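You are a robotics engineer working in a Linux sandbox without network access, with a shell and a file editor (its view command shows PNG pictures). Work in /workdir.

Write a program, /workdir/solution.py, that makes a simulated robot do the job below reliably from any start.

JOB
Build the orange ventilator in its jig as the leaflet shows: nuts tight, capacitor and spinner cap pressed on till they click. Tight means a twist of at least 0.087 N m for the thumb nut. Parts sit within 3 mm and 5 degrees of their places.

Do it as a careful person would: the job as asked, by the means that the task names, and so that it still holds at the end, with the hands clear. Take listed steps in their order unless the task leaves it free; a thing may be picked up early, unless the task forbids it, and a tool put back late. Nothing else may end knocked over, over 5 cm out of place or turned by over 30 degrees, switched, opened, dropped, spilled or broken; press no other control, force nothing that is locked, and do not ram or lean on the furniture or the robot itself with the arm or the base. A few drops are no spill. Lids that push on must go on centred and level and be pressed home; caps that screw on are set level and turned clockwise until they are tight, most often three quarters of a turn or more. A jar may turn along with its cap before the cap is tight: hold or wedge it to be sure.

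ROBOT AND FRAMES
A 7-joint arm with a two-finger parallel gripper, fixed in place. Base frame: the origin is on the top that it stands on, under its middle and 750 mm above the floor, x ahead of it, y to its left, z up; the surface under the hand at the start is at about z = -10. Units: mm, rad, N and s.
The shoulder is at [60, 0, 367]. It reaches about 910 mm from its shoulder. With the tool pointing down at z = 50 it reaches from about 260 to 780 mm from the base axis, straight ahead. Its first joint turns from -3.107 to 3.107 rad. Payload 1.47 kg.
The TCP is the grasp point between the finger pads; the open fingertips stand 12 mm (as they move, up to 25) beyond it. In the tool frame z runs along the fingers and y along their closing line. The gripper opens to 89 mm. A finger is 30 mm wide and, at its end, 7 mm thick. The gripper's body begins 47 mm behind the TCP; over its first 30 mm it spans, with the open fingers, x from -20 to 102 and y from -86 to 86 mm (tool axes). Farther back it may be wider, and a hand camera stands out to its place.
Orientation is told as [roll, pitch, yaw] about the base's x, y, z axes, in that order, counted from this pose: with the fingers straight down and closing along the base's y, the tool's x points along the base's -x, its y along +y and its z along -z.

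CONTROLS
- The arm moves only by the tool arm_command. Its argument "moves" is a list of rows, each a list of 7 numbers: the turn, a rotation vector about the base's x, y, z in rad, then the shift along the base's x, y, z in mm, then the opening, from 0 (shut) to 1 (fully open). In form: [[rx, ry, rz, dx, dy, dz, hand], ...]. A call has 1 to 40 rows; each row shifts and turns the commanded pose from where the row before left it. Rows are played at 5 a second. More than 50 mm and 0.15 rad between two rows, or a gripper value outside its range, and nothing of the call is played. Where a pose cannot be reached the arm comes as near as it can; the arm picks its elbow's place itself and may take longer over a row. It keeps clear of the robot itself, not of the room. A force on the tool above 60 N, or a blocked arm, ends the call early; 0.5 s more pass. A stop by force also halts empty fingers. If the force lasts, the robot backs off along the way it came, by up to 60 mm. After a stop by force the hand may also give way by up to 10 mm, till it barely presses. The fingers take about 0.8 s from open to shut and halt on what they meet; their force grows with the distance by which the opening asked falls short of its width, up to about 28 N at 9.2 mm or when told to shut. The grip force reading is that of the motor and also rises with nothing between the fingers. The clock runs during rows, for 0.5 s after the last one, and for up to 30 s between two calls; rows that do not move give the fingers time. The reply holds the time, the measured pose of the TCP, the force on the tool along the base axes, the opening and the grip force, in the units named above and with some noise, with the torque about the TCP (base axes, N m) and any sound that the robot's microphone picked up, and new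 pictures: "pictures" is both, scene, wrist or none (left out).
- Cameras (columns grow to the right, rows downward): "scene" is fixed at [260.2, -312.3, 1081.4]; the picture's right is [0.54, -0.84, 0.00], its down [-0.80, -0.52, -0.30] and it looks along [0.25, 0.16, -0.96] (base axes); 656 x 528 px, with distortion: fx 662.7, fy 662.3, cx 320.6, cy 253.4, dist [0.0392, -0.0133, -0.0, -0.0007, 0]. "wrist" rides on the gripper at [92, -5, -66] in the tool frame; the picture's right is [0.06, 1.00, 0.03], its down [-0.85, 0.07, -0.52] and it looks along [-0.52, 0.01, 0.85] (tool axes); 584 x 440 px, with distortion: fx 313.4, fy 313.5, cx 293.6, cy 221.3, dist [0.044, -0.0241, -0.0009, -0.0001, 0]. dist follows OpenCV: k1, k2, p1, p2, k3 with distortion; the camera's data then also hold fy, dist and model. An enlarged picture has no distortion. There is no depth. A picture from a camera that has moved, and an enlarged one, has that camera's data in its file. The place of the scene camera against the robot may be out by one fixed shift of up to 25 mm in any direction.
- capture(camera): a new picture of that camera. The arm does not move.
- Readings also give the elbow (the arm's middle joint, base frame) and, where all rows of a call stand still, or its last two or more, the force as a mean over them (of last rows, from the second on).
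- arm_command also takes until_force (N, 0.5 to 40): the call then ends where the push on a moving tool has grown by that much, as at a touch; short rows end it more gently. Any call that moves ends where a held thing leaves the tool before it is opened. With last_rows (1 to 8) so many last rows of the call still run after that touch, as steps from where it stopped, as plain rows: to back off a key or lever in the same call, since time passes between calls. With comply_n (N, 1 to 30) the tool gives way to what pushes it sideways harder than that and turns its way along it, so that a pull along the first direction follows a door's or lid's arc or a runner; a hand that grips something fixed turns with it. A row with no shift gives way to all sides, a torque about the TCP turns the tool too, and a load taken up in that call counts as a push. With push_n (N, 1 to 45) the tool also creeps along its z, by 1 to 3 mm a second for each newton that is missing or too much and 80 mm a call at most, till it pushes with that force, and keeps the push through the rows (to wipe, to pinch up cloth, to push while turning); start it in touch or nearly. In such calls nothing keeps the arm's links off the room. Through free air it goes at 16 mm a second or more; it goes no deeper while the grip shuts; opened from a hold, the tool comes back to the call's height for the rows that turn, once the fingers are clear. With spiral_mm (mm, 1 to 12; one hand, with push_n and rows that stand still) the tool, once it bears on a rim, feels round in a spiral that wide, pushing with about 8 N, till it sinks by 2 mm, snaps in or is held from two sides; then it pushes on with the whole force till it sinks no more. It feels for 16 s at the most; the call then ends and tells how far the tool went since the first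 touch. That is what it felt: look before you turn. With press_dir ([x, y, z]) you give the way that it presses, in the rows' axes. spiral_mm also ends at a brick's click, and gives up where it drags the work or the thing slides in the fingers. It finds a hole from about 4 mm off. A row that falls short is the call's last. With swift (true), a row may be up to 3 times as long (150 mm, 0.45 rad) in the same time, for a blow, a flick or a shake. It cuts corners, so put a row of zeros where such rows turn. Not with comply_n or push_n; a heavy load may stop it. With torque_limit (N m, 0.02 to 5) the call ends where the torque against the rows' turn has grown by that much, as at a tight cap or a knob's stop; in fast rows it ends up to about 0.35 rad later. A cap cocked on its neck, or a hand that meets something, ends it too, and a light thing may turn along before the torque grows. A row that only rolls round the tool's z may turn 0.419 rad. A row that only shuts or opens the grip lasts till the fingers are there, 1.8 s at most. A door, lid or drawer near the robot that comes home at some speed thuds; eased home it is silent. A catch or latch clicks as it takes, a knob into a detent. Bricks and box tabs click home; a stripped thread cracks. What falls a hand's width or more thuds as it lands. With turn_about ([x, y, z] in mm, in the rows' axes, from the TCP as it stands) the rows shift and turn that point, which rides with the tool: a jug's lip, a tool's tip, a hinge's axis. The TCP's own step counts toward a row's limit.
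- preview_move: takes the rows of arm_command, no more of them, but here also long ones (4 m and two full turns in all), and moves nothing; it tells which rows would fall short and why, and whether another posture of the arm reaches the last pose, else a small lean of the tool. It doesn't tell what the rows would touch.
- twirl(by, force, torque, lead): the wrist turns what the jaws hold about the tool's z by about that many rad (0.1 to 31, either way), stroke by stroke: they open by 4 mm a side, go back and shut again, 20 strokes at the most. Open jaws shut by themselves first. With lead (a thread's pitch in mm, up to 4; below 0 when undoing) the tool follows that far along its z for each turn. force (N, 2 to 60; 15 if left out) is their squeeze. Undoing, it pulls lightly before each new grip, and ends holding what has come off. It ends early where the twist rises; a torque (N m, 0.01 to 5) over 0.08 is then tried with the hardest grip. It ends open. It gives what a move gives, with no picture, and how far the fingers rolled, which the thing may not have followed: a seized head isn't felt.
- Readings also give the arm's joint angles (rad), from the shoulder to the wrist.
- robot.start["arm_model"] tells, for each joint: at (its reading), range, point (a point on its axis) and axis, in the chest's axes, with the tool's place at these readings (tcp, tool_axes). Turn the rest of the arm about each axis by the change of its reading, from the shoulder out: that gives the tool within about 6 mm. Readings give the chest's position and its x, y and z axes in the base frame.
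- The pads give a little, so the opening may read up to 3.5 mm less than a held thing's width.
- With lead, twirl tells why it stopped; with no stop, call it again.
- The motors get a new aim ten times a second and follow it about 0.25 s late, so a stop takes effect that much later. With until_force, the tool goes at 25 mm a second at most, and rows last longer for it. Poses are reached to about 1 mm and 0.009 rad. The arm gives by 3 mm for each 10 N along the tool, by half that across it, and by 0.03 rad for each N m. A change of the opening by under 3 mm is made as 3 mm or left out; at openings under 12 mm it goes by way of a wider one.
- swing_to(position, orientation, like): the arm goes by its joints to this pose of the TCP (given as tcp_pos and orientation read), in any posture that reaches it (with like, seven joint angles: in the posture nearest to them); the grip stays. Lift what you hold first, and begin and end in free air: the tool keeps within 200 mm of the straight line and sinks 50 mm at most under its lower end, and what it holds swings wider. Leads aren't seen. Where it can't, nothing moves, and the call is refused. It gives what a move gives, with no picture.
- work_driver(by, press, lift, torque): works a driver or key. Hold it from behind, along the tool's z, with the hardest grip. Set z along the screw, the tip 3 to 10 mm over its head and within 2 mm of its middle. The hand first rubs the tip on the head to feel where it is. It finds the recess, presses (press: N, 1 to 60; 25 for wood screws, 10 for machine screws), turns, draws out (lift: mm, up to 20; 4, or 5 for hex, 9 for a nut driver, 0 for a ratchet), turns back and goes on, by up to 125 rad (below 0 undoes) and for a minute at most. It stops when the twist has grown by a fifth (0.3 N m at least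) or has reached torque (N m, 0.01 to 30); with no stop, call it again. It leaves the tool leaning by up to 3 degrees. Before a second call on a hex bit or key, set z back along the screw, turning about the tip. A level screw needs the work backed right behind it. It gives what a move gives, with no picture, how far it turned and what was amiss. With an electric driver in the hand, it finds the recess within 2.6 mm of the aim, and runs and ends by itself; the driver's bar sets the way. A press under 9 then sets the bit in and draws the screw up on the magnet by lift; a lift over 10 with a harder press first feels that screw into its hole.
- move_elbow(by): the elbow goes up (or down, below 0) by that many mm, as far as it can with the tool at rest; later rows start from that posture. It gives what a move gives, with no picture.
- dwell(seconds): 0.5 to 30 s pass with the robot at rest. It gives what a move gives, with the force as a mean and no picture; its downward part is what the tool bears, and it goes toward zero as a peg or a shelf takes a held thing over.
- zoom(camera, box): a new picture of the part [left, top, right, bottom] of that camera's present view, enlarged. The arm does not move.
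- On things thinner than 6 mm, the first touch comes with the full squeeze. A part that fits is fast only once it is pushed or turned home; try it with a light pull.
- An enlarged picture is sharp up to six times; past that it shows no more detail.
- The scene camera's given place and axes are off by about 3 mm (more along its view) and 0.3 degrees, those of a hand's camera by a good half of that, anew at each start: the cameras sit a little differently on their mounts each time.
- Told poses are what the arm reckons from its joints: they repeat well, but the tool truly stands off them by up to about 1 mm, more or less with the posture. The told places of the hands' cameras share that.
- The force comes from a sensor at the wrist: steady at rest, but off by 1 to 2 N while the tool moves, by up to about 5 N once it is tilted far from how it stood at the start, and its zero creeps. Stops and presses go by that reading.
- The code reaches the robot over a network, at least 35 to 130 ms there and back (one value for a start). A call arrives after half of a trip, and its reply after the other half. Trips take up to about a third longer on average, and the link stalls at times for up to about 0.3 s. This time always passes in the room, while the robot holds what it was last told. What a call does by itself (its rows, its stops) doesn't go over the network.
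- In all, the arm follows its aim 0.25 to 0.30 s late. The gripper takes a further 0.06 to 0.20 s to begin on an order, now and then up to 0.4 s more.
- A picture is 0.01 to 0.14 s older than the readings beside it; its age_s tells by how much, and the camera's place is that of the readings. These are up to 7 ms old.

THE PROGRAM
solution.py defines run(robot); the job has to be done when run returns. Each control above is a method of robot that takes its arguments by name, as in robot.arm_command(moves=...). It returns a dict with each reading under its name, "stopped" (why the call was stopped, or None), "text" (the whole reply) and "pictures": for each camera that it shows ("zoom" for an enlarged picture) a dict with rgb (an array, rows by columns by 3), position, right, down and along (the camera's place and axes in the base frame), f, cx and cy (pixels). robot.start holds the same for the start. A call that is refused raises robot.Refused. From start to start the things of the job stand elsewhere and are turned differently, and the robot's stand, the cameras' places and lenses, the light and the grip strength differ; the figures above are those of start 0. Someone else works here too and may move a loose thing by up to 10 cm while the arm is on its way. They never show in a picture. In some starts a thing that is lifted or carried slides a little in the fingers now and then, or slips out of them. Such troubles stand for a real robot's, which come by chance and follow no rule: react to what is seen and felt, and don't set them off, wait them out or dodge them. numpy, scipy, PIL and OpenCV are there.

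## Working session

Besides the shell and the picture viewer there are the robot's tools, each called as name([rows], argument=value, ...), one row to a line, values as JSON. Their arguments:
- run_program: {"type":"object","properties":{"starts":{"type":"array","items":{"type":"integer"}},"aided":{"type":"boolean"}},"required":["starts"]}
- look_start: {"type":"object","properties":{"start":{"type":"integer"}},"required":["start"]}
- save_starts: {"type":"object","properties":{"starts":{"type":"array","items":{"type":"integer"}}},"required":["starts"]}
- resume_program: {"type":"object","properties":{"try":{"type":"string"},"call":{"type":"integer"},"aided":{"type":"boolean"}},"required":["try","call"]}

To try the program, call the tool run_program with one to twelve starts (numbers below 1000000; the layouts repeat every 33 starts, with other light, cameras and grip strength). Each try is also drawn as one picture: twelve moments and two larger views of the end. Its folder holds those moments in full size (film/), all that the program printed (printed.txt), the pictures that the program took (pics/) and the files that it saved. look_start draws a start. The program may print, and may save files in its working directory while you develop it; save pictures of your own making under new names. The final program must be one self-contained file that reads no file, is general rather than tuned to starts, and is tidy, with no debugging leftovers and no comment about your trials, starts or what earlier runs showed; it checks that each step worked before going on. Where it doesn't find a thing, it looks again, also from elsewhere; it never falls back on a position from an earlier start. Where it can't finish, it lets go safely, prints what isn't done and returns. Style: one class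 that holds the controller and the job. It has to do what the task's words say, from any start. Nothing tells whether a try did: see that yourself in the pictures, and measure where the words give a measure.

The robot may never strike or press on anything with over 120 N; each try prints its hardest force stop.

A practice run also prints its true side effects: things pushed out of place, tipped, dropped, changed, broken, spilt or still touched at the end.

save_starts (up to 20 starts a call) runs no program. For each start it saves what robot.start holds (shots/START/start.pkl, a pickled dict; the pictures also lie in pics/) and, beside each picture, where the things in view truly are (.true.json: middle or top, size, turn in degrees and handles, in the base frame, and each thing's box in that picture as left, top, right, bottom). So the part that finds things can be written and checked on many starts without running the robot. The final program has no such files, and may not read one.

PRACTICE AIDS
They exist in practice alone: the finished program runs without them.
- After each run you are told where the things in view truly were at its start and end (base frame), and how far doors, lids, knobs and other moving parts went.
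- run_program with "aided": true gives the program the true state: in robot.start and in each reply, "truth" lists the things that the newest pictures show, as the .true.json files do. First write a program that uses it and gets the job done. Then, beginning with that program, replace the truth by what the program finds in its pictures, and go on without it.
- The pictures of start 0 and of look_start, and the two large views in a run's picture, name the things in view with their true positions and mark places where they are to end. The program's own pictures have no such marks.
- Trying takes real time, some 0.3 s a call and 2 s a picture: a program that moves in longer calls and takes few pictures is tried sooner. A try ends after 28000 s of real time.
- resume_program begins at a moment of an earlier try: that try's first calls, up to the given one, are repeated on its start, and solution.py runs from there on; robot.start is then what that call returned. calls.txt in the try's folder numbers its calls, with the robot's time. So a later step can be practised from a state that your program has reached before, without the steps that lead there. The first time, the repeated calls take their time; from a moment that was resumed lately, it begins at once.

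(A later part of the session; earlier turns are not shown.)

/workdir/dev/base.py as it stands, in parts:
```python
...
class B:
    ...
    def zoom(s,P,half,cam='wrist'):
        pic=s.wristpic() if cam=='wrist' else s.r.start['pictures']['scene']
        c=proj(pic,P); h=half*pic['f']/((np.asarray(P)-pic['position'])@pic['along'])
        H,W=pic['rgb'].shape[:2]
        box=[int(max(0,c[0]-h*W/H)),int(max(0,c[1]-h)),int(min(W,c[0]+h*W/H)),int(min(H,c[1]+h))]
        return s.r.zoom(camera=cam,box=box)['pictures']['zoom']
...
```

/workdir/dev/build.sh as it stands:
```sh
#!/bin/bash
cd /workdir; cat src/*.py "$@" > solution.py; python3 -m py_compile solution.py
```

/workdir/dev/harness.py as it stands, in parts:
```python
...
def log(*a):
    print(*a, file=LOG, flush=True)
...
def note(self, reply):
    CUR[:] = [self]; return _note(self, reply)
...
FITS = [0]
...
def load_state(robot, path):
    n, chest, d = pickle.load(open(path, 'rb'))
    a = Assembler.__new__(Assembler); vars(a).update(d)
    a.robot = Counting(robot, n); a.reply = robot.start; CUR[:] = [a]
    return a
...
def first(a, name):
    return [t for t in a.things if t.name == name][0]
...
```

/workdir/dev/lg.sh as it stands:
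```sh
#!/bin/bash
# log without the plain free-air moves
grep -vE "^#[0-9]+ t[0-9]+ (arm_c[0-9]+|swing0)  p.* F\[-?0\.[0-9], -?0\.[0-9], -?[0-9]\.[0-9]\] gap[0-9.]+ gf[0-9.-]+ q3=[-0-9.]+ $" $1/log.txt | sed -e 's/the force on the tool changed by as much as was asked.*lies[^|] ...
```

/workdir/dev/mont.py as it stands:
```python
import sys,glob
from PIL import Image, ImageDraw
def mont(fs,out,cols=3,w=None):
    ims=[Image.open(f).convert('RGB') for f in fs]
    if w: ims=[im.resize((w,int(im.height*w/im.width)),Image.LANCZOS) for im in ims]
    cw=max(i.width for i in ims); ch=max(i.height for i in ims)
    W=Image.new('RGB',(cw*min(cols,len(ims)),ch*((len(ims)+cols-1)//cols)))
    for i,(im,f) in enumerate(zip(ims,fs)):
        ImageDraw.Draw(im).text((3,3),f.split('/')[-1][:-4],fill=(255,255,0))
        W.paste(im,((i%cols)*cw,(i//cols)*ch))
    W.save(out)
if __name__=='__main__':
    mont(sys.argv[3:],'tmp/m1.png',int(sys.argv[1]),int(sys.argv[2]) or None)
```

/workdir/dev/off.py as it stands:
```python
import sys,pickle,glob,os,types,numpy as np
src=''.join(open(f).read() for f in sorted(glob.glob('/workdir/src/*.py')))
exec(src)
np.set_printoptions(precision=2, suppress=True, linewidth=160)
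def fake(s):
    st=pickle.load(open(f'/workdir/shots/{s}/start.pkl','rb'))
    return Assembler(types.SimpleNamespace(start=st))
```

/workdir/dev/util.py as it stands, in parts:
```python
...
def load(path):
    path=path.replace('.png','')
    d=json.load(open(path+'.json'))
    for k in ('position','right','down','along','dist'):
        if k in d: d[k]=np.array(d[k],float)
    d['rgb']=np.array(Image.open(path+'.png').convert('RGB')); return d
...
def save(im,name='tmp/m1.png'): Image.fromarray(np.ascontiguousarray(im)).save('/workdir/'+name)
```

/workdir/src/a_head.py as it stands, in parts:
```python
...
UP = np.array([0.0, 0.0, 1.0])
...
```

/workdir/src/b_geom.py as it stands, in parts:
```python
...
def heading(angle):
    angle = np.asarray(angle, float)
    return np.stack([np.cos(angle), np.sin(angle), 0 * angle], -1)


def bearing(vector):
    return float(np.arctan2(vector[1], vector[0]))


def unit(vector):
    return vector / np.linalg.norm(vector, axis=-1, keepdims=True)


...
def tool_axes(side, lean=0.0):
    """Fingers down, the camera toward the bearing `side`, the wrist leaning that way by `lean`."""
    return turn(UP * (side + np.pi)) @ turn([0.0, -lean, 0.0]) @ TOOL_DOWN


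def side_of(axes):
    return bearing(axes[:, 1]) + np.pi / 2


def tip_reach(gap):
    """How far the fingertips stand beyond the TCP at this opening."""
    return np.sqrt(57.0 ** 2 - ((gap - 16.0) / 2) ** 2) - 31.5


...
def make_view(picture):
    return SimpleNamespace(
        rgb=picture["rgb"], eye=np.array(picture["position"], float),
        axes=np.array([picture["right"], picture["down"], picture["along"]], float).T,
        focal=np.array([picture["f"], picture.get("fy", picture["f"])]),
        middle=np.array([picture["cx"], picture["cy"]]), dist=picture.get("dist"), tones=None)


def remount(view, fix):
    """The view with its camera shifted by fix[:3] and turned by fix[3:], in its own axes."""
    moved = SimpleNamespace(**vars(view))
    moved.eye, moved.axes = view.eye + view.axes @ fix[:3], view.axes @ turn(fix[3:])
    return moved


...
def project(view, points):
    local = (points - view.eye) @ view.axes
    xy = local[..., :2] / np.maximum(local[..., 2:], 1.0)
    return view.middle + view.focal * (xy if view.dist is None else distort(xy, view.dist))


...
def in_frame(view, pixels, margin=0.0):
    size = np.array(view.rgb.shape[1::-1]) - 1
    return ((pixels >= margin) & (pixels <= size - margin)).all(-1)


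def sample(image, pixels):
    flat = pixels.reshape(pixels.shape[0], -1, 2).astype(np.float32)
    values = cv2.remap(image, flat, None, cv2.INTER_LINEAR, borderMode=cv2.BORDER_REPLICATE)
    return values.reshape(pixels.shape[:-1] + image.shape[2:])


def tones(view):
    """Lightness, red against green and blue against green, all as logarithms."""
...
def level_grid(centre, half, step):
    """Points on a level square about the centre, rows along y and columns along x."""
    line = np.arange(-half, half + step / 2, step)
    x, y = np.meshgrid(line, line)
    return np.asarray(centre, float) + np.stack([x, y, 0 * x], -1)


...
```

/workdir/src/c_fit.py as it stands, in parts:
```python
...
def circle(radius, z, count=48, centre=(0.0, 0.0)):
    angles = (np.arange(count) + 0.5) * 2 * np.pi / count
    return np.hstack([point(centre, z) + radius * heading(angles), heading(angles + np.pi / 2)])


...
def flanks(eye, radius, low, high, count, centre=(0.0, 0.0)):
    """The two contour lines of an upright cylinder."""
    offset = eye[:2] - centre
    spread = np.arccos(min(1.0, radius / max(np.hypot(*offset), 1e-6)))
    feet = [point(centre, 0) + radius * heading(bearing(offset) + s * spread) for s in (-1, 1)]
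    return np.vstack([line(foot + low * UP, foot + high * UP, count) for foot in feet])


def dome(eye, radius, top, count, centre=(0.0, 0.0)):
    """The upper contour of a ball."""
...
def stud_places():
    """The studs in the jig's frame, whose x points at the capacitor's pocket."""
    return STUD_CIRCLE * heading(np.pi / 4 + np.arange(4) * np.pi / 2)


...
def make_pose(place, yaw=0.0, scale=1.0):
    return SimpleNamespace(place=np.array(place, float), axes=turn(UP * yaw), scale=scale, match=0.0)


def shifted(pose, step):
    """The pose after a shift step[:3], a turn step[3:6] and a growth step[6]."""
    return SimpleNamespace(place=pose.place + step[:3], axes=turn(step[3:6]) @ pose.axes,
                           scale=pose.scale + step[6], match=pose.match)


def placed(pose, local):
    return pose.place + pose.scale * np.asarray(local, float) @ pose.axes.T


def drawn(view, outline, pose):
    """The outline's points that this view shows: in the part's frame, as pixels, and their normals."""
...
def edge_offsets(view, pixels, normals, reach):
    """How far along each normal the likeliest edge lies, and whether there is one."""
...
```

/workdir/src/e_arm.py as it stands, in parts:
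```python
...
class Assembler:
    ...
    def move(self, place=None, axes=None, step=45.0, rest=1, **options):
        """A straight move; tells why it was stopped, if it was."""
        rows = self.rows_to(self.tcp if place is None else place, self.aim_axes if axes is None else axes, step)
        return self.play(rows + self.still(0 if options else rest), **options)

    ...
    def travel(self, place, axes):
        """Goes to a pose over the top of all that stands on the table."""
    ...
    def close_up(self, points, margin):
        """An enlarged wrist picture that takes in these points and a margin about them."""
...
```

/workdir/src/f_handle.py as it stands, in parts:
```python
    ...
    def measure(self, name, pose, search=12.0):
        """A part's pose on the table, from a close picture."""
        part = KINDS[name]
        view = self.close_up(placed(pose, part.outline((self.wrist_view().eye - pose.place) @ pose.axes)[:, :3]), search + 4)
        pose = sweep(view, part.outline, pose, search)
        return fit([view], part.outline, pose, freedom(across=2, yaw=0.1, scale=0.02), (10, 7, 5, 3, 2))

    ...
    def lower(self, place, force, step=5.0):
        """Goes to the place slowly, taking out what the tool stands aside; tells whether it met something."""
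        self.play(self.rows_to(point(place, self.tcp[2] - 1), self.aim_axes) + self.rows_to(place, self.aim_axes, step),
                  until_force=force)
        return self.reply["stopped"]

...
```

```bash
cd /workdir; cut -c1-200 runs/015_start3/log.txt | grep -v "arm_c1  p"| head -60; python3 dev/mont.py 5 340 runs/015_start3/fit*.jpg
```

```text
#195 t292 arm_c7 {'torque_limit': 0.06} p[528.5, -157.5, 123.6] e[-0.8,0.4,-0.2] r[-5,2,-2709] F[-2.6, 0.1, 0.6] gap16.1 gf27.7 q3=-0.5 
   q [ 0.2   0.48 -0.53  2.13  0.4   0.63  2.63] [-0.04, -0.01, 0.0]
#197 t296 arm_c14  p[529.4, -157.7, 123.9] e[-0.2,-0.5,-0.3] r[-5,-5,-754] F[-0.1, 0.4, -0.2] gap24.1 gf0.0 q3=0.5 
   q [-0.83  0.48  0.51  2.13 -0.4   0.63 -2.34] [-0.03, 0.0, -0.01]
#199 t302 arm_c13 {'torque_limit': 0.06} p[529.3, -157.4, 123.2] e[-0.2,0.2,-0.6] r[-2,1,1042] F[0.6, 0.3, -0.1] gap16.1 gf28.3 q3=-0.5 
   q [ 0.14  0.46 -0.46  2.14  0.35  0.61  2.38] [-0.03, 0.03, -0.01]
#201 t306 arm_c13  p[529.7, -157.0, 124.0] e[0.4,0.4,-0.3] r[5,-5,-1005] F[-0.2, 0.5, 0.0] gap24.1 gf0.1 q3=0.5 
   q [-0.84  0.48  0.52  2.13 -0.41  0.62 -2.37] [-0.05, -0.02, 0.0]
#203 t311 arm_c13 {'torque_limit': 0.06} p[529.0, -157.8, 123.1] e[-0.4,-0.4,-0.7] r[0,8,1010] F[0.9, 0.3, 0.0] gap16.8 gf27.0 q3=-0.5 
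   q [ 0.13  0.46 -0.45  2.13  0.35  0.61  2.37] [-0.09, 0.01, -0.02]
#205 t316 arm_c13  p[529.1, -156.9, 124.1] e[0.4,0.3,0.4] r[-1,-4,-1005] F[0.0, 0.4, -0.3] gap23.4 gf0.0 q3=0.5 
   q [-0.85  0.48  0.53  2.13 -0.41  0.63 -2.37] [-0.03, 0.01, 0.0]
#207 t321 arm_c13 {'torque_limit': 0.06} p[528.8, -157.4, 123.4] e[-0.2,-0.2,-0.8] r[-1,-2,1006] F[0.1, 0.6, -0.2] gap17.1 gf27.7 q3=-0.5 
   q [ 0.13  0.46 -0.46  2.14  0.35  0.61  2.37] [-0.03, 0.03, 0.01]
#209 t325 arm_c13  p[529.5, -157.3, 124.1] e[0.7,0.1,0.8] r[3,3,-1011] F[0.4, 0.3, 0.1] gap24.1 gf0.1 q3=0.5 
   q [-0.85  0.48  0.53  2.13 -0.41  0.63 -2.37] [-0.04, 0.05, 0.0]
#211 t330 arm_c13 {'torque_limit': 0.06} p[529.3, -157.4, 123.4] e[0.1,0.2,-0.7] r[-3,-1,1014] F[0.2, 0.3, -0.1] gap16.8 gf28.3 q3=-0.5 
   q [ 0.13  0.46 -0.45  2.14  0.35  0.61  2.37] [-0.04, 0.03, 0.0]
#213 t334 arm_c13  p[529.3, -157.2, 124.2] e[0.0,0.2,0.8] r[1,4,-1012] F[0.4, 0.3, -0.4] gap24.5 gf0.0 q3=0.5 
   q [-0.85  0.48  0.53  2.13 -0.41  0.63 -2.37] [-0.03, 0.02, -0.01]
#215 t339 arm_c13 {'torque_limit': 0.06} p[528.9, -157.5, 123.6] e[-0.1,-0.2,-0.6] r[-3,-1,1005] F[-2.1, 0.0, 0.8] gap16.1 gf28.0 q3=-0.5 
   q [ 0.13  0.46 -0.45  2.14  0.34  0.61  2.38] [-0.06, -0.01, -0.02]
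#217 t344 arm_c13  p[528.8, -157.9, 124.1] e[-0.6,-0.9,0.4] r[5,2,-1000] F[0.1, 0.4, -0.1] gap24.1 gf0.1 q3=0.5 
   q [-0.86  0.48  0.54  2.13 -0.41  0.63 -2.38] [-0.05, 0.01, -0.01]
#219 t349 arm_c13 {'torque_limit': 0.06} p[529.0, -157.5, 123.3] e[0.0,0.0,-0.8] r[-3,-1,998] F[-1.3, -0.5, 0.0] gap16.8 gf28.6 q3=-0.5 
   q [ 0.13  0.46 -0.45  2.13  0.34  0.61  2.38] [-0.04, 0.04, 0.0]
#221 t354 arm_c13  p[528.9, -156.6, 124.1] e[-0.4,1.0,-0.2] r[0,-7,-1000] F[-0.1, 0.4, -0.6] gap24.1 gf0.0 q3=0.5 
   q [-0.85  0.48  0.53  2.14 -0.41  0.62 -2.37] [-0.05, -0.01, -0.02]
#223 t361 arm_c13 {'torque_limit': 0.06} p[529.1, -157.5, 123.3] e[0.2,-0.4,-0.7] r[0,8,1012] F[0.3, -0.2, -0.2] gap17.1 gf27.6 q3=-0.4 
   q [ 0.13  0.46 -0.45  2.13  0.34  0.61  2.37] [-0.05, -0.04, -0.02]
#225 t366 arm_c13  p[529.3, -157.2, 124.1] e[0.3,0.5,0.1] r[-1,-4,-1010] F[0.0, 0.4, -0.1] gap24.1 gf0.1 q3=0.5 
   q [-0.85  0.48  0.53  2.13 -0.41  0.63 -2.38] [-0.03, 0.01, -0.01]
#227 t369 arm_c13 {'torque_limit': 0.06} p[529.6, -157.6, 123.9] e[-0.1,0.1,-0.1] r[0,0,-986] F[0.1, 0.0, 0.3] gap16.4 gf28.0 q3=0.3 stopped in row 3: the torque grew by the amount asked; the commande
   q [-0.66  0.44  0.34  2.14 -0.26  0.6  -1.5 ] [-0.06, 0.0, -0.06]
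#228 t384 twirl0 {'by': 6, 'force': 15, 'torque': 0.16, 'lead': 0.7} p[529.6, -157.0, 123.8] e[0.0,0.6,-0.1] r[0,0,164] F[0.0, 0.4, 0.1] gap24.8 gf0.0 q3=0.4 fingers rolled: 0.75 | strokes: 2 | stoppe
#230 t385 arm_c3  p[529.2, -157.0, 173.9] e[-0.4,0.0,0.1] r[0,0,1] F[0.1, 0.4, 0.2] gap24.8 gf0.1 q3=0.4 
== state tight at call 230
#231 t386 arm_c2  p[529.4, -157.1, 255.8] e[0.2,-0.1,-0.3] r[0,0,0] F[0.0, 0.4, -0.1] gap88.9 gf0.1 q3=0.4 
#232 t389 arm_c6  p[741.8, -179.4, 258.3] e[0.9,-0.8,2.2] r[4,4,0] F[-0.1, 0.4, -0.1] gap88.9 gf0.1 q3=0.3 
#233 t391 arm_c4  p[740.3, -177.7, 109.5] e[-0.6,0.9,-2.1] r[-1,-2,2] F[0.2, 0.5, 0.0] gap88.9 gf0.1 q3=0.3 
#235 t392 arm_c3  p[740.0, -176.5, 254.5] e[-0.3,1.2,-1.6] r[3,1,1] F[-0.3, 0.4, -0.8] gap88.9 gf0.0 q3=0.3 
#236 t395 arm_c9  p[730.8, -174.8, 258.6] e[0.6,-1.1,2.5] r[-1,-1,4] F[-0.1, 0.2, -0.2] gap88.9 gf0.1 q3=0.4 
#237 t396 swing0  p[730.5, -174.7, 258.6] e[-0.3,0.1,0.0] r[1,1,2] F[0.1, 0.4, -0.1] gap88.9 gf0.0 q3=0.0 
#238 t398 arm_c5  p[730.4, -174.0, 110.7] e[0.2,-0.3,-0.9] r[2,2,2] F[0.2, 0.5, 0.2] gap88.9 gf0.0 q3=0.0 
#240 t400 arm_c3  p[730.4, -173.7, 255.8] e[0.0,0.3,-0.3] r[1,1,2] F[0.2, 0.5, 0.0] gap88.9 gf0.1 q3=0.1 
#241 t406 arm_c26  p[727.8, -194.8, 256.3] e[-1.3,-0.8,0.2] r[-1,-3,2] F[0.1, 0.6, 0.2] gap88.9 gf0.0 q3=-0.5 
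#242 t407 swing0  p[728.4, -194.7, 255.5] e[0.6,0.1,-0.8] r[1,-1,-1] F[0.1, 0.5, 0.0] gap88.9 gf0.2 q3=-0.0 
#243 t409 arm_c4  p[728.7, -194.6, 111.2] e[-0.4,-0.6,-0.4] r[1,-1,-1] F[0.0, 0.8, 0.5] gap88.9 gf0.1 q3=-0.0 
#245 t410 arm_c3  p[728.4, -194.8, 257.9] e[-0.3,-0.2,1.8] r[1,-3,-1] F[0.5, 0.4, 0.4] gap88.9 gf0.0 q3=-0.0 
#246 t413 arm_c40  p[721.6, -179.7, 256.0] e[7.9,-50.9,-0.1] r[359,-397,-2497] F[0.0, 0.5, 0.0] gap88.9 gf0.0 q3=0.0 out of reach, approached as far as the arm can: row 11 (row 11: the arm is stretche
#247 t416 arm_c6  p[720.1, -171.5, 256.5] e[-1.5,8.2,0.5] r[-63,-16,419] F[0.0, 0.5, 0.2] gap88.9 gf0.0 q3=0.1 
Traceback (most recent call last):
  File "solution.py", line 848, in run
    f(robot)
    ~^^^^^^^
  File "solution.py", line 893, in run
    a.travel(c - ax @ (a.lens_axes[:, 2] * 200 + a.lens_place), ax)
    ~~~~~~~~^^^^^^^^^^^^^^^^^^^^^^^^^^^^^^^^^^^^^^^^^^^^^^^^^^^^^^^
  File "solution.py", line 608, in travel
    self.follow(list(self.way_across(self.overhead(place, axes), axes)))
```

View /workdir/tmp/m1.png

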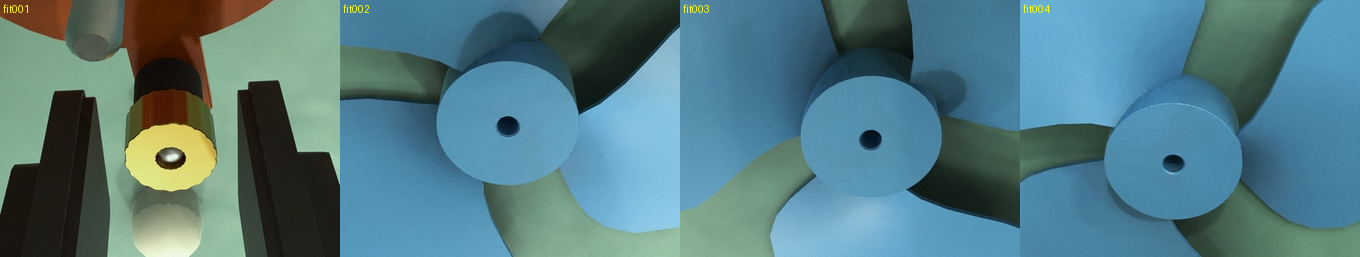

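```bash
cd /workdir && cat > dev/t1.py <<'E'
@guarded
def run(robot):
    a = load_state(robot, '/workdir/runs/009_start3/state_jig.pkl'); j = a.jig; yaw = bearing(j.axes[:, 0])
    a.note(robot.start)
    t = first(a, 'impeller'); a.opening = 89
    a.travel(t.pose.place + 85 * UP, tool_axes(0.5))
    p = a.measure('impeller', t.pose)
    v = a.close_up(p.place + 10 * UP, 90); pickle.dump((v, p), open('imp.pkl', 'wb'))
    a.opening = 33 + 7
    for k in range(6):
        ax = tool_axes(0.5 + np.radians(10 * k))
        a.move(p.place + (26 + tip_reach(40)) * UP, ax, rest=2)
        a.lower(p.place + (2 + tip_reach(40)) * UP, 1.5, step=1.0)
        log('==> side', np.degrees(side_of(a.axes)), 'tips', a.tcp[2] - tip_reach(a.gap) - a.table)
        if k in (0, 3): FITS[0] += 1; cv2.imwrite(f'fit{FITS[0]:03d}.jpg', a.close_up(p.place + 10 * UP, 35).rgb[..., ::-1])
        a.move(a.tcp + 15 * UP)
    a.opening = 89
    c = first(a, 'lying capacitor')
    a.travel(c.pose.place + 85 * UP, tool_axes(0.5))
    c.pose = make_pose(c.pose.place, np.radians(-6 + 90), a.scale)
    p = a.measure('lying capacitor', c.pose)
    v = a.close_up(p.place + 10 * UP, 25); pickle.dump((v, p), open('cap.pkl', 'wb'))
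    c = first(a, 'cap'); c.pose.place[:2] = 516, -290
    a.travel(c.pose.place + 85 * UP, tool_axes(0.5))
    p = a.measure('cap', c.pose)
    ax = tool_axes(-.5, 0.6); a.travel(p.place + 10 * UP - ax @ (a.lens_axes[:, 2] * 190 + a.lens_place), ax)
    p = a.measure('cap', p, 3)
E
dev/build.sh dev/harness.py dev/t1.py
```

```text
(no output)
```

resume_program(try="009_start3", call=27)

```text
start 3: the program ran to its end; ended at 98 s after 37 calls; force stops 0; side effects: none; picture: runs/016_start3/film.png
truly, at the start (base frame, mm): bronze bush middle [428.0, -226.0, 3.0], turned -41.0 degrees; bronze bush middle [594.0, -240.0, 3.0], turned 41.0 degrees; wound stator middle [261.0, 201.0, 14.0], turned 70.0 degrees; motor rotor middle [359.0, -5.0, 56.0], turned 95.0 degrees; nylon spacer middle [571.0, -341.0, 2.0], turned -157.0 degrees; front shell middle [475.0, 61.0, 20.0], turned 42.0 degrees; black grommet middle [277.0, -147.0, 1.0], turned 93.0 degrees; black grommet middle [643.0, -243.0, 1.0], turned -59.0 degrees; black grommet middle [632.0, -325.0, 1.0], turned 20.0 degrees; black grommet middle [519.0, -240.0, 1.0], turned 29.0 degrees; fan impeller middle [732.0, -184.0, 7.0], turned -49.0 degrees; thumb nut middle [432.0, -307.0, 3.0], turned 157.0 degrees; thumb nut middle [380.0, -162.0, 3.0], turned -173.0 degrees; thumb nut middle [224.0, -32.0, 3.0], turned 177.0 degrees; thumb nut middle [546.0, -417.0, 3.0], turned -92.0 degrees; run capacitor middle [335.0, -214.0, 5.0], turned -6.0 degrees
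truly, at the end (base frame, mm): bronze bush middle [428.0, -226.0, 3.0], turned -41.0 degrees; bronze bush middle [594.0, -240.0, 3.0], turned 41.0 degrees; wound stator middle [261.0, 201.0, 14.0], turned 70.0 degrees; motor rotor middle [359.0, -5.0, 56.0], turned 95.0 degrees; nylon spacer middle [571.0, -341.0, 2.0], turned -157.0 degrees; front shell middle [475.0, 61.0, 20.0], turned 42.0 degrees; black grommet middle [277.0, -147.0, 1.0], turned 93.0 degrees; black grommet middle [643.0, -243.0, 1.0], turned -59.0 degrees; black grommet middle [632.0, -325.0, 1.0], turned 20.0 degrees; black grommet middle [519.0, -240.0, 1.0], turned 29.0 degrees; fan impeller middle [734.0, -184.0, 7.0], turned -49.0 degrees; thumb nut middle [432.0, -307.0, 3.0], turned 157.0 degrees; thumb nut middle [380.0, -162.0, 3.0], turned -173.0 degrees; thumb nut middle [224.0, -32.0, 3.0], turned 177.0 degrees; thumb nut middle [546.0, -417.0, 3.0], turned -92.0 degrees; run capacitor middle [335.0, -214.0, 5.0], turned -6.0 degrees
Traceback (most recent call last):
  File "solution.py", line 848, in run
    f(robot)
    ~^^^^^^^
  File "solution.py", line 898, in run
    ax = tool_axes(-.5, 0.6); a.travel(p.place + 10 * UP - ax @ (a.lens_axes[:, 2] * 190 + a.lens_place), ax)
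                              ~~~~~~~~^^^^^^^^^^^^^^^^^^^^^^^^^^^^^^^^^^^^^^^^^^^^^^^^^^^^^^^^^^^^^^^^^^^^^^^
  File "solution.py", line 610, in travel
    self.follow([(place, axes), (place, axes)])
    ~~~~~~~~~~~^^^^^^^^^^^^^^^^^^^^^^^^^^^^^^^^
  File "solution.py", line 601, in follow
    raise Trouble("the arm did not get where it was sent")
<run_path>.Trouble: the arm did not get where it was sent
```

```bash
cd /workdir; dev/lg.sh runs/016_start3 | grep -v "^#"; python3 - <<'E'
exec(open('/workdir/dev/off.py').read())
v,p=pickle.load(open('runs/016_start3/imp.pkl','rb'))
g=level_grid(p.place+11*UP,95,.5)
cv2.imwrite('tmp/a1.png',sample(v.rgb,project(v,g))[::-1,:,::-1])
E
python3 dev/mont.py 4 400 runs/016_start3/fit*.jpg tmp/a1.png
```

```text
  fit1 measure match 0.32 at [ 734.96 -177.16   -3.86] moved [-0.13 -0.08  0.  ] turn [0. 0. 0.] scale 0.996
==> side 28.3957111838634 tips 19.826166288998444
==> side 38.7089514962182 tips 20.62616628899844
==> side 48.3915944584499 tips 20.52616628899844
==> side 58.532947432265466 tips 20.02616628899844
==> side 68.38736314014048 tips 20.326166288998444
==> side 78.58601189346913 tips 20.726166288998442
  fit4 measure match 0.56 at [ 335.46 -214.35   -3.86] moved [0.05 0.02 0.  ] turn [0.   0.   0.17] scale 0.975
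  fit5 measure match 0.78 at [ 516.76 -290.73   -3.86] moved [0.04 0.06 0.  ] turn [ 0.  0. -0.] scale 0.999
Traceback (most recent call last):
  File "solution.py", line 848, in run
    f(robot)
    ~^^^^^^^
  File "solution.py", line 898, in run
    ax = tool_axes(-.5, 0.6); a.travel(p.place + 10 * UP - ax @ (a.lens_axes[:, 2] * 190 + a.lens_place), ax)
                              ~~~~~~~~^^^^^^^^^^^^^^^^^^^^^^^^^^^^^^^^^^^^^^^^^^^^^^^^^^^^^^^^^^^^^^^^^^^^^^^
  File "solution.py", line 610, in travel
    self.follow([(place, axes), (place, axes)])
    ~~~~~~~~~~~^^^^^^^^^^^^^^^^^^^^^^^^^^^^^^^^
  File "solution.py", line 601, in follow
    raise Trouble("the arm did not get where it was sent")
<run_path>.Trouble: the arm did not get where it was sent
```

View /workdir/tmp/m1.png

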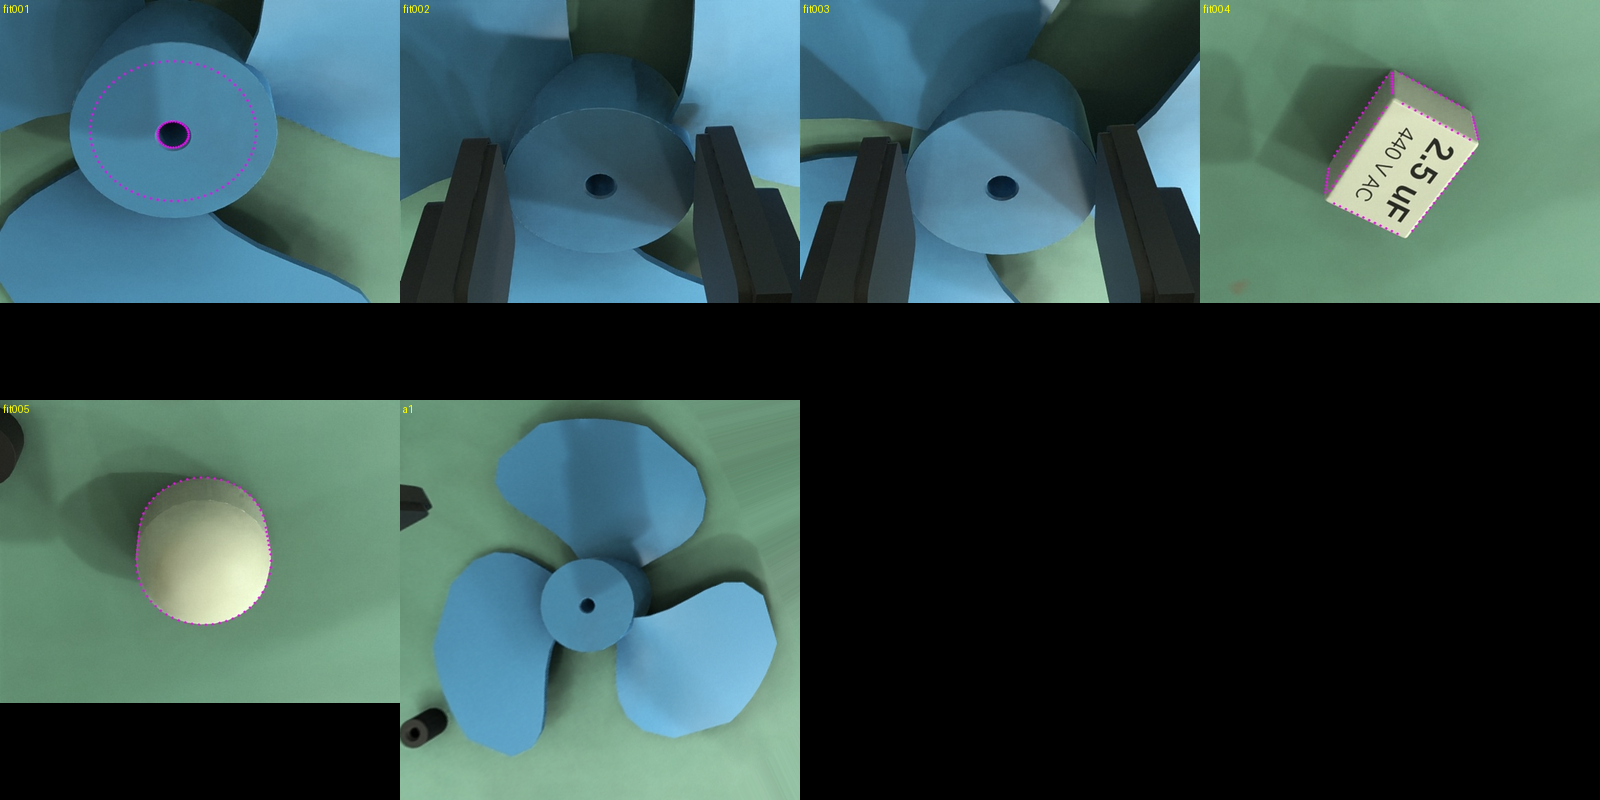

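```bash
cd /workdir && cat >> dev/off.py <<'E'
import json
from PIL import Image
from scipy.optimize import least_squares
def pic(run,n,fix=None):
    f=[g for g in glob.glob(f'/workdir/runs/{run}/pics/*.json') if int(os.path.basename(g).split('_')[0])==n and 'true' not in g][0]
    d=json.load(open(f)); d['rgb']=np.array(Image.open(f[:-5]+'.png').convert('RGB'))
    v=make_view(d); return v if fix is None else remount(v,fix)
def overlay(v,ol,p,w=None):
    im=v.rgb.copy()
    for u,t in drawn(v,ol,p)[1]: cv2.circle(im,(int(u*16),int(t*16)),16,(255,0,255),-1,cv2.LINE_AA,4)
    return im if w is None else cv2.resize(im,(w,im.shape[0]*w//im.shape[1]),interpolation=cv2.INTER_AREA)
def sheet(ims,cols,out='tmp/m1.png'):
    h=max(i.shape[0] for i in ims); w=max(i.shape[1] for i in ims)
    W=np.zeros((h*((len(ims)+cols-1)//cols),w*min(cols,len(ims)),3),np.uint8)
    for k,i in enumerate(ims): W[k//cols*h:k//cols*h+i.shape[0],k%cols*w:k%cols*w+i.shape[1]]=i
    Image.fromarray(W).save('/workdir/'+out)
def dims(views,make,d0,poses,sig=1.5,reaches=(14,10,7,5,3,2,2),yaw=False):
    d0=np.array(d0,float); n=len(d0); x=np.zeros(n+3*len(views))
    def st(x,i): return make(*(d0+x[:n])),shifted(poses[i],np.r_[x[n+3*i:n+3*i+2],0,0,0,x[n+3*i+2]*.02*yaw,0])
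    for reach in reaches:
        M=[]
        for i,v in enumerate(views):
            ol,p=st(x,i); eye=(v.eye-p.place)@p.axes/p.scale
            e=ol(eye); px=project(v,placed(p,e[:,:3])); al=project(v,placed(p,e[:,:3]+.05*e[:,3:]))-px; nr=unit(al[:,::-1]*[1,-1]+1e-12)
            off,ok=edge_offsets(v,px,nr,reach); ok&=in_frame(v,px,2); M.append((eye,px+off[:,None]*nr,nr,ok))
        def res(x):
            R=[x/sig*.3]
            for i,(v,(eye,seen,nr,ok)) in enumerate(zip(views,M)):
                ol,p=st(x,i); e=ol(eye)
                R.append(((project(v,placed(p,e[:,:3]))-seen)*nr).sum(1)[ok] if len(e)==len(seen) else np.full(ok.sum(),50.))
            return np.concatenate(R)
        x=least_squares(res,x,loss='cauchy',f_scale=max(.6,reach/5),diff_step=None,x_scale=1).x
    print('dims',d0+x[:n],'shifts',x[n:].round(1),'inliers',(np.abs(res(x))<1.2).mean().round(2))
    return [overlay(v,*st(x,i),380) for i,v in enumerate(views)]
E
for r in 009 010 011 013 016; do echo $r $(ls runs/${r}_start3/pics | grep zoom.png | cut -c1-3 | tr '\n' ' '); done
```

```text
009 007 012 017 022 027 040 044 050 051
010 063 067 074 075 085 090 095 101 102 113
011 114 120 124 130 131 142 146 151 156 157 167 171 175 181 182 191
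013 183 184 193 198 202 208 209 218 223 228 229 234 237
016 040 041 044 057 070 071 076
```

```bash
cd /workdir && python3 - <<'E' 2>&1 | tail -30
exec(open('/workdir/dev/off.py').read())
n,_,S=pickle.load(open('runs/009_start3/state_jig.pkl','rb')); fx=S['mount_fix']; T=S['table']; j=S['jig']
P=lambda r,*ns:[pic(r+'_start3',n,fx) for n in ns]
mp=lambda x,y,k,yaw=0:[make_pose((x,y,T),yaw)]*k
def ring(r,h,b,rb=None):
    def ol(eye):
        a=bearing(eye)+np.linspace(-1.1,1.1,20)
        return np.vstack([circle(r,h,60),circle(b,h,30),np.hstack([r*heading(a),heading(a+np.pi/2)])])
    return ol
ims=[]
print('bush');ims+=dims(P('009',40,44)+P('011',146,151),ring,[10.2,13.2,5.8],mp(428.5,-226.2,2)+mp(594.6,-240.2,2))[1:2]
print('spacer');ims+=dims(P('011',120,124),ring,[8.5,11.5,6],mp(571.45,-341.6,2))[1:]
print('grommet');ims+=dims(P('013',198,202),ring,[7,9.6,3.6],mp(277.8,-147.7,2))[1:]
print('hub');ims+=dims(P('016',40,44),lambda r,h,b:(lambda eye:np.vstack([circle(r,h,60),circle(b,h,30)])),[20.3,21,3.1],mp(735,-177.2,2),sig=.5)[1:]
def stud(r,top,rt,zc):
    def ol(eye):
        c=stud_places()[0][:2]; f=flanks(eye,r,91,zc,12,c)
        return np.vstack([f,dome(eye,rt,top,10,c)[2:-2]])
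    return ol
print('stud');ims+=dims(P('013',209,229),stud,[2.45,103.5,2.2,100],[j,j],sig=.5)
rot=shifted(j,np.array([0,.8,23.,0,0,0,0]))
def shaft(r1,z1,r2,z2,r3):
    def ol(eye):
        a=bearing(eye)+np.linspace(-1.3,1.3,14)
        return np.vstack([flanks(eye,r1,70,86,10),flanks(eye,r2,92,114,14),np.hstack([r1*heading(a)+z1*UP,heading(a+np.pi/2)]),circle(r3,z2,16)])
    return ol
print('shaft');ims+=dims(P('011',131)+P('010',90),shaft,[4.75,88.5,3,118.5,2],[rot,make_pose((358.5,-5.64,T))],sig=.7)
print('seat');ims+=dims(P('009',51,7,12,27),lambda r,h,b,hb:(lambda eye:np.vstack([circle(r,h,60),circle(b,hb,30)])),[14.28,26.2,5.5,20.4],[j]*4,sig=.5,reaches=(7,5,3,2,2))[:1]
print('capac');ims+=dims(P('016',70,71),box_outline,[24.5,33.5,16.8],mp(335.46,-214.35,2,np.radians(84)),sig=.3,reaches=(5,3,2,2),yaw=True)[1:]
sheet(ims,4)
E
```

```text
bush
dims [10.17 12.68  5.86] shifts [-0.4  0.2  0.   0.3 -0.   0.  -0.3  0.3 -0.  -0.1  0.   0. ] inliers 0.91
spacer
dims [ 8.49 11.13  6.  ] shifts [-0.2  0.4  0.  -0.2 -0.2  0. ] inliers 0.87
grommet
dims [7.01 9.02 3.58] shifts [-0.4  0.2  0.  -0.  -0.5  0. ] inliers 0.88
hub
dims [21.33 16.75  3.2 ] shifts [-2.7 -1.2 -0.  -2.9 -1.4  0. ] inliers 0.87
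stud
dims [  2.39 103.09   1.8  100.  ] shifts [ 0.2 -0.1 -0.   0.4  0.1  0. ] inliers 1.0
shaft
dims [  4.79  88.41   2.83 118.65   1.69] shifts [-0.   0.2  0.  -0.1  0.1  0. ] inliers 0.97
seat
dims [14.57 21.95  5.7  16.08] shifts [-2.1  2.1 -0.  -0.3  0.1 -0.   1.3 -1.6  0.   2.1  0.6  0. ] inliers 0.95
capac
dims [24.09 34.   16.05] shifts [-0.4 -0.3 -0.1 -0.5 -0.2 -0.1] inliers 0.87
```

View /workdir/tmp/m1.png

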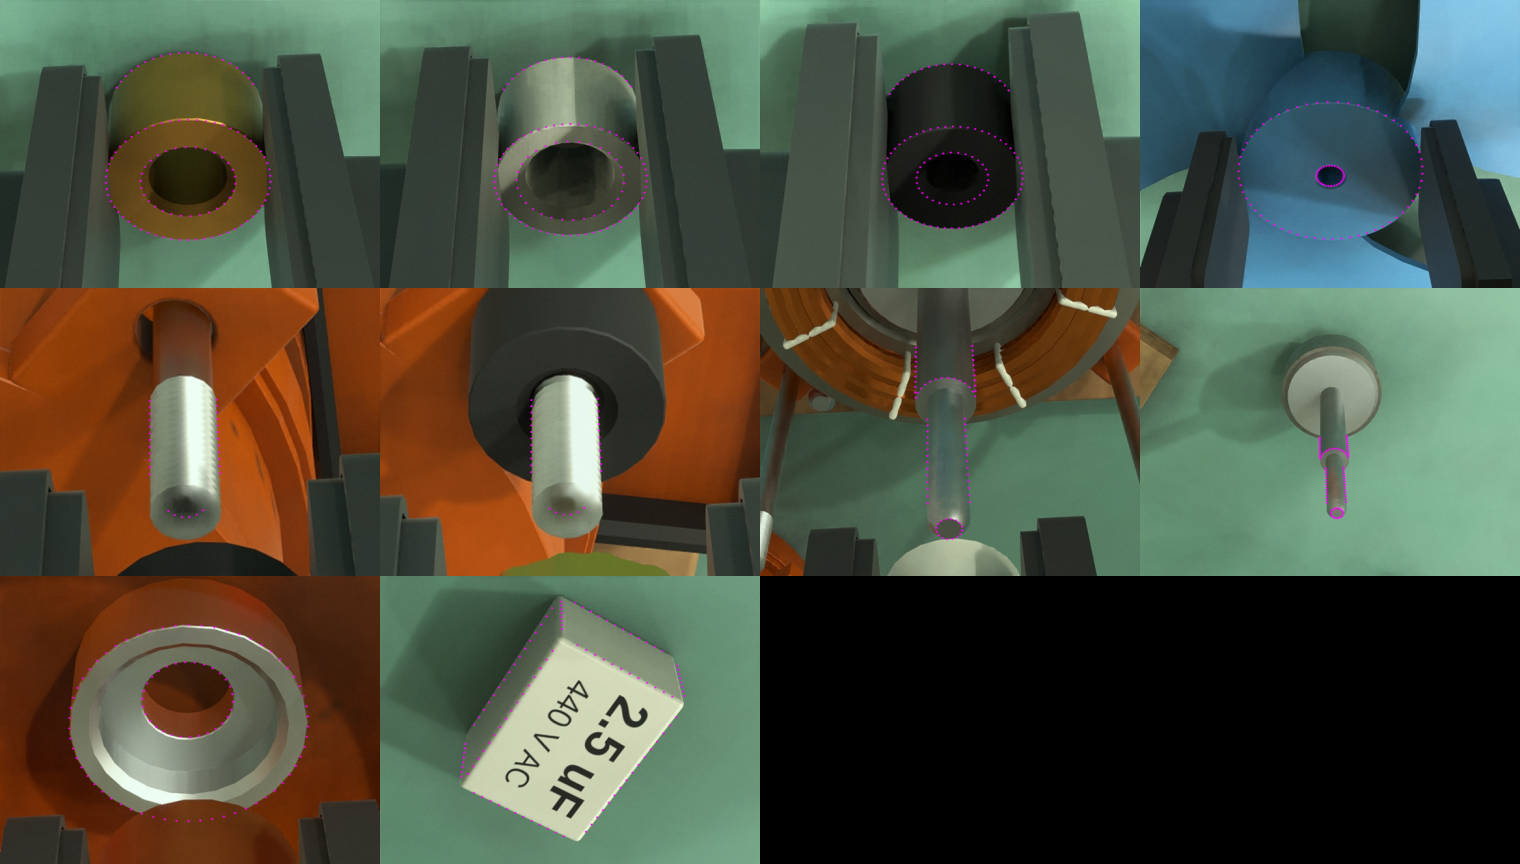

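```bash
cd /workdir && cat >> dev/off.py <<'E'
def joint(items,d0,pose,sig,mount=(2,2,2,.003,.003,.003),reaches=(12,9,7,5,3,2,2),zsig=0):
    d0=np.array(d0,float); n=len(d0); sg=np.r_[sig,2,2,zsig,.02,mount]; x=np.zeros(len(sg))
    def st(x):
        y=x*sg; return d0+y[:n],shifted(pose,np.r_[y[n:n+3],0,0,y[n+3],0]),y[n+4:]
    for reach in reaches:
        M=[]; d,p,fx=st(x)
        for v,make in items:
            tones(v); w=remount(v,fx); eye=(w.eye-p.place)@p.axes/p.scale
            e=make(d)(eye); px=project(w,placed(p,e[:,:3])); al=project(w,placed(p,e[:,:3]+.05*e[:,3:]))-px; nr=unit(al[:,::-1]*[1,-1]+1e-12)
            k=max(1,v.focal[0]/np.linalg.norm(v.eye-p.place-60*UP)/5)
            off,ok=edge_offsets(w,px,nr,reach*k); ok&=in_frame(w,px,2); M.append((eye,px+off[:,None]*nr,nr,ok,k))
        def res(x):
            d,p,fx=st(x)
            return np.concatenate([x]+[((project(remount(v,fx),placed(p,make(d)(eye)[:,:3]))-seen)*nr).sum(1)[ok]/k for (v,make),(eye,seen,nr,ok,k) in zip(items,M)])
        x=least_squares(res,x,loss='cauchy',f_scale=max(.6,reach/5)).x
    d,p,fx=st(x); print('dims',d,'place',p.place,'fix',fx[:3],fx[3:]*1e3,'inl',(np.abs(res(x))<1.2).mean().round(2))
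    return [overlay(remount(v,fx),make(d),p,380) for v,make in items]
E
python3 - <<'E' 2>&1 | tail -30
exec(open('/workdir/dev/off.py').read())
n,_,S=pickle.load(open('runs/009_start3/state_jig.pkl','rb')); fx=S['mount_fix']; T=S['table']; j=S['jig']; print(fx)
P=lambda r,*ns:[pic(r+'_start3',n,fx) for n in ns]
def seat(d): return lambda eye: np.vstack([circle(d[0],d[1],72),circle(d[2],21.3,36)])
def studs(d,ks=range(4),full=True):
    def ol(eye):
        o=[]
        for k in ks:
            c=(d[3]*heading(np.pi/4+k*np.pi/2))[:2]
            o+=[flanks(eye,d[4],92,100,8,c),dome(eye,d[4],d[5],10,c)]+[flanks(eye,d[6],58,88,10,c)]*full
        return np.vstack(o)
    return ol
both=lambda d:(lambda eye:np.vstack([seat(d)(eye),studs(d)(eye)]))
items=[(v,both) for v in P('009',7,12,17,22,27)]+[(P('009',51)[0],seat)]+[(v,lambda d:studs(d,[0],False)) for v in P('013',209,229)]+[(v,studs) for v in P('010',102,85)]
ims=joint(items,[14.28,27.1,5.5,53.2,2.4,104.2,2.2],j,[.3,1,.3,.5,.2,1,.2])
sheet([ims[i] for i in (1,5,6,8)],4)
p=make_pose((735,-177.2,T))
hub=lambda d:(lambda eye:np.vstack([circle(d[0],d[1],60),circle(d[2],d[1],30)]))
joint([(v,hub) for v in P('016',40,41)+P('015',*[int(os.path.basename(f)[:3]) for f in sorted(glob.glob('runs/015_start3/pics/*zoom.png'))[-3:]])],[20.3,21,3.1],p,[.5,1,.3],mount=np.full(6,1e-6))
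E
```

```text
[-0.69 -2.85  1.01 -0.    0.    0.  ]
dims [ 14.39  26.49   5.39  53.15   2.4  104.88   2.  ] place [ 525.73 -104.82   -3.86] fix [ 0.24 -0.4  -0.51] [-2.01 -0.77  0.5 ] inl 0.84
dims [20.86 20.65  3.1 ] place [ 734.71 -177.51   -3.86] fix [ 0. -0.  0.] [ 0.  0. -0.] inl 0.91
```

View /workdir/tmp/m1.png

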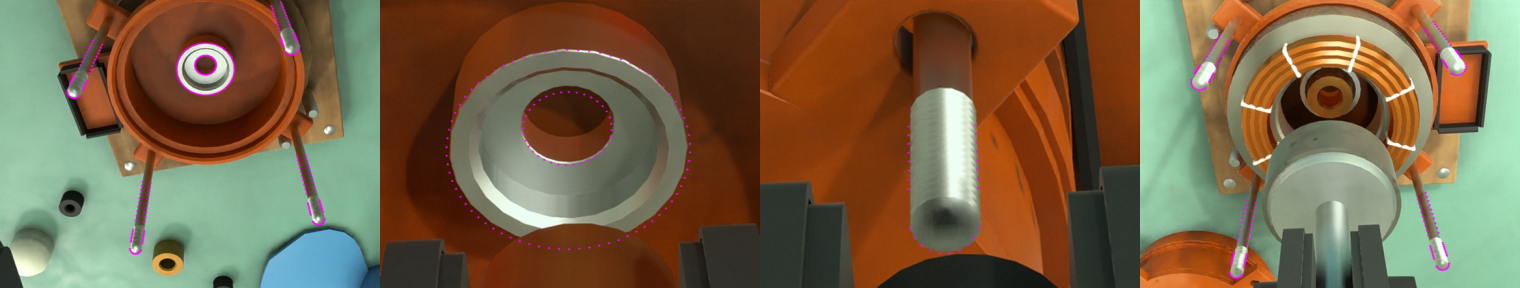

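```bash
cd /workdir && python3 - <<'E' 2>&1 | tail -30
exec(open('/workdir/dev/off.py').read())
n,_,S=pickle.load(open('runs/009_start3/state_jig.pkl','rb')); fx=S['mount_fix']; T=S['table']; j=S['jig']
P=lambda r,*ns:[pic(r+'_start3',n,fx) for n in ns]
def seat(d): return lambda eye: np.vstack([circle(d[0],d[1],72),circle(d[2],d[1]-5.85,36)])
def studs(d,ks=range(4),full=True):
    def ol(eye):
        o=[]
        for k in ks:
            c=(d[3]*heading(np.pi/4+k*np.pi/2))[:2]
            o+=[flanks(eye,d[4],92,100,8,c),dome(eye,d[4],d[5],10,c)]+[flanks(eye,d[6],58,88,10,c)]*full
        return np.vstack(o)
    return ol
both=lambda d:(lambda eye:np.vstack([seat(d)(eye),studs(d)(eye)]))
items=[(v,both) for v in P('009',7,12,17,22,27)]+[(P('009',51)[0],seat)]+[(v,lambda d:studs(d,[0],False)) for v in P('013',209,229)]+[(v,studs) for v in P('010',102,85)]
ims=joint(items,[14.2,26.2,5.5,53.2,2.4,104.9,2.2],j,[.3,1,.3,.5,.2,1,.2],reaches=(7,5,3,2,2))
ims=joint(items[:5],[14.2,26.2,5.5,53.2,2.4,104.9,2.2],j,[.3,1,.3,.5,.2,1,.2],reaches=(7,5,3,2,2))
out=[]
for s,tz in ((3,-3.17),(0,-10.5),(19,-1.5)):
    D=pickle.load(open(f'runs/008_start{s}/data.pkl','rb')); jj=D['jig']; vs=[remount(v,jj.fix) for v in D['cal']]
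    print(s,jj.scale,jj.place,jj.fix)
    ims=joint([(v,both) for v in vs],[14.2,26.2,5.5,53.2,2.4,104.9,2.2],jj,[.3,1,.3,.5,.2,1,.2],reaches=(7,5,3,2,2))
    v=vs[1]; px=project(v,placed(jj,stud_places()+102*UP)).astype(int)
    for u,w in px[:2]: out.append(cv2.resize(overlay(v,both([14.2,26.2,5.5,53.2,2.4,104.9,2.2]),jj)[max(0,w-30):w+30,max(0,u-30):u+30],(240,240),interpolation=cv2.INTER_CUBIC))
sheet(out,6)
E
```

```text
dims [ 14.37  25.92   5.4   53.12   2.41 104.34   2.01] place [ 525.73 -104.79   -3.86] fix [ 0.23 -0.44  0.08] [-1.1  -0.74  0.25] inl 0.87
dims [ 14.38  26.     5.37  53.1    2.4  104.29   2.05] place [ 525.71 -104.82   -3.86] fix [ 0.13 -0.45  0.23] [-1.16 -0.38  0.34] inl 0.92
3 1.003527893992229 [ 525.79 -104.78   -3.51] [-0.37 -2.86 -0.58 -0.   -0.   -0.  ]
dims [ 14.36  26.23   5.38  53.05   2.36 104.53   2.01] place [ 525.61 -104.7    -3.51] fix [-0.27 -0.24  0.77] [-0.89  0.69 -1.04] inl 0.84
0 1.0085865702664332 [515.69 -91.43  -8.34] [ 0.74  2.59 -3.48  0.    0.   -0.  ]
dims [ 14.31  25.82   5.49  53.18   2.38 105.1    2.05] place [515.78 -91.43  -8.34] fix [ 0.33  0.04 -0.06] [ 0.63 -1.   -0.21] inl 0.89
19 1.0260230738092986 [486.33 223.08  -1.32] [-0.95 -0.02  2.08 -0.    0.   -0.  ]
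dims [ 14.28  26.31   5.47  53.11   2.39 104.69   2.07] place [486.25 223.1   -1.32] fix [ 0.13 -0.12  0.19] [-0.47 -0.48  0.  ] inl 0.94
```

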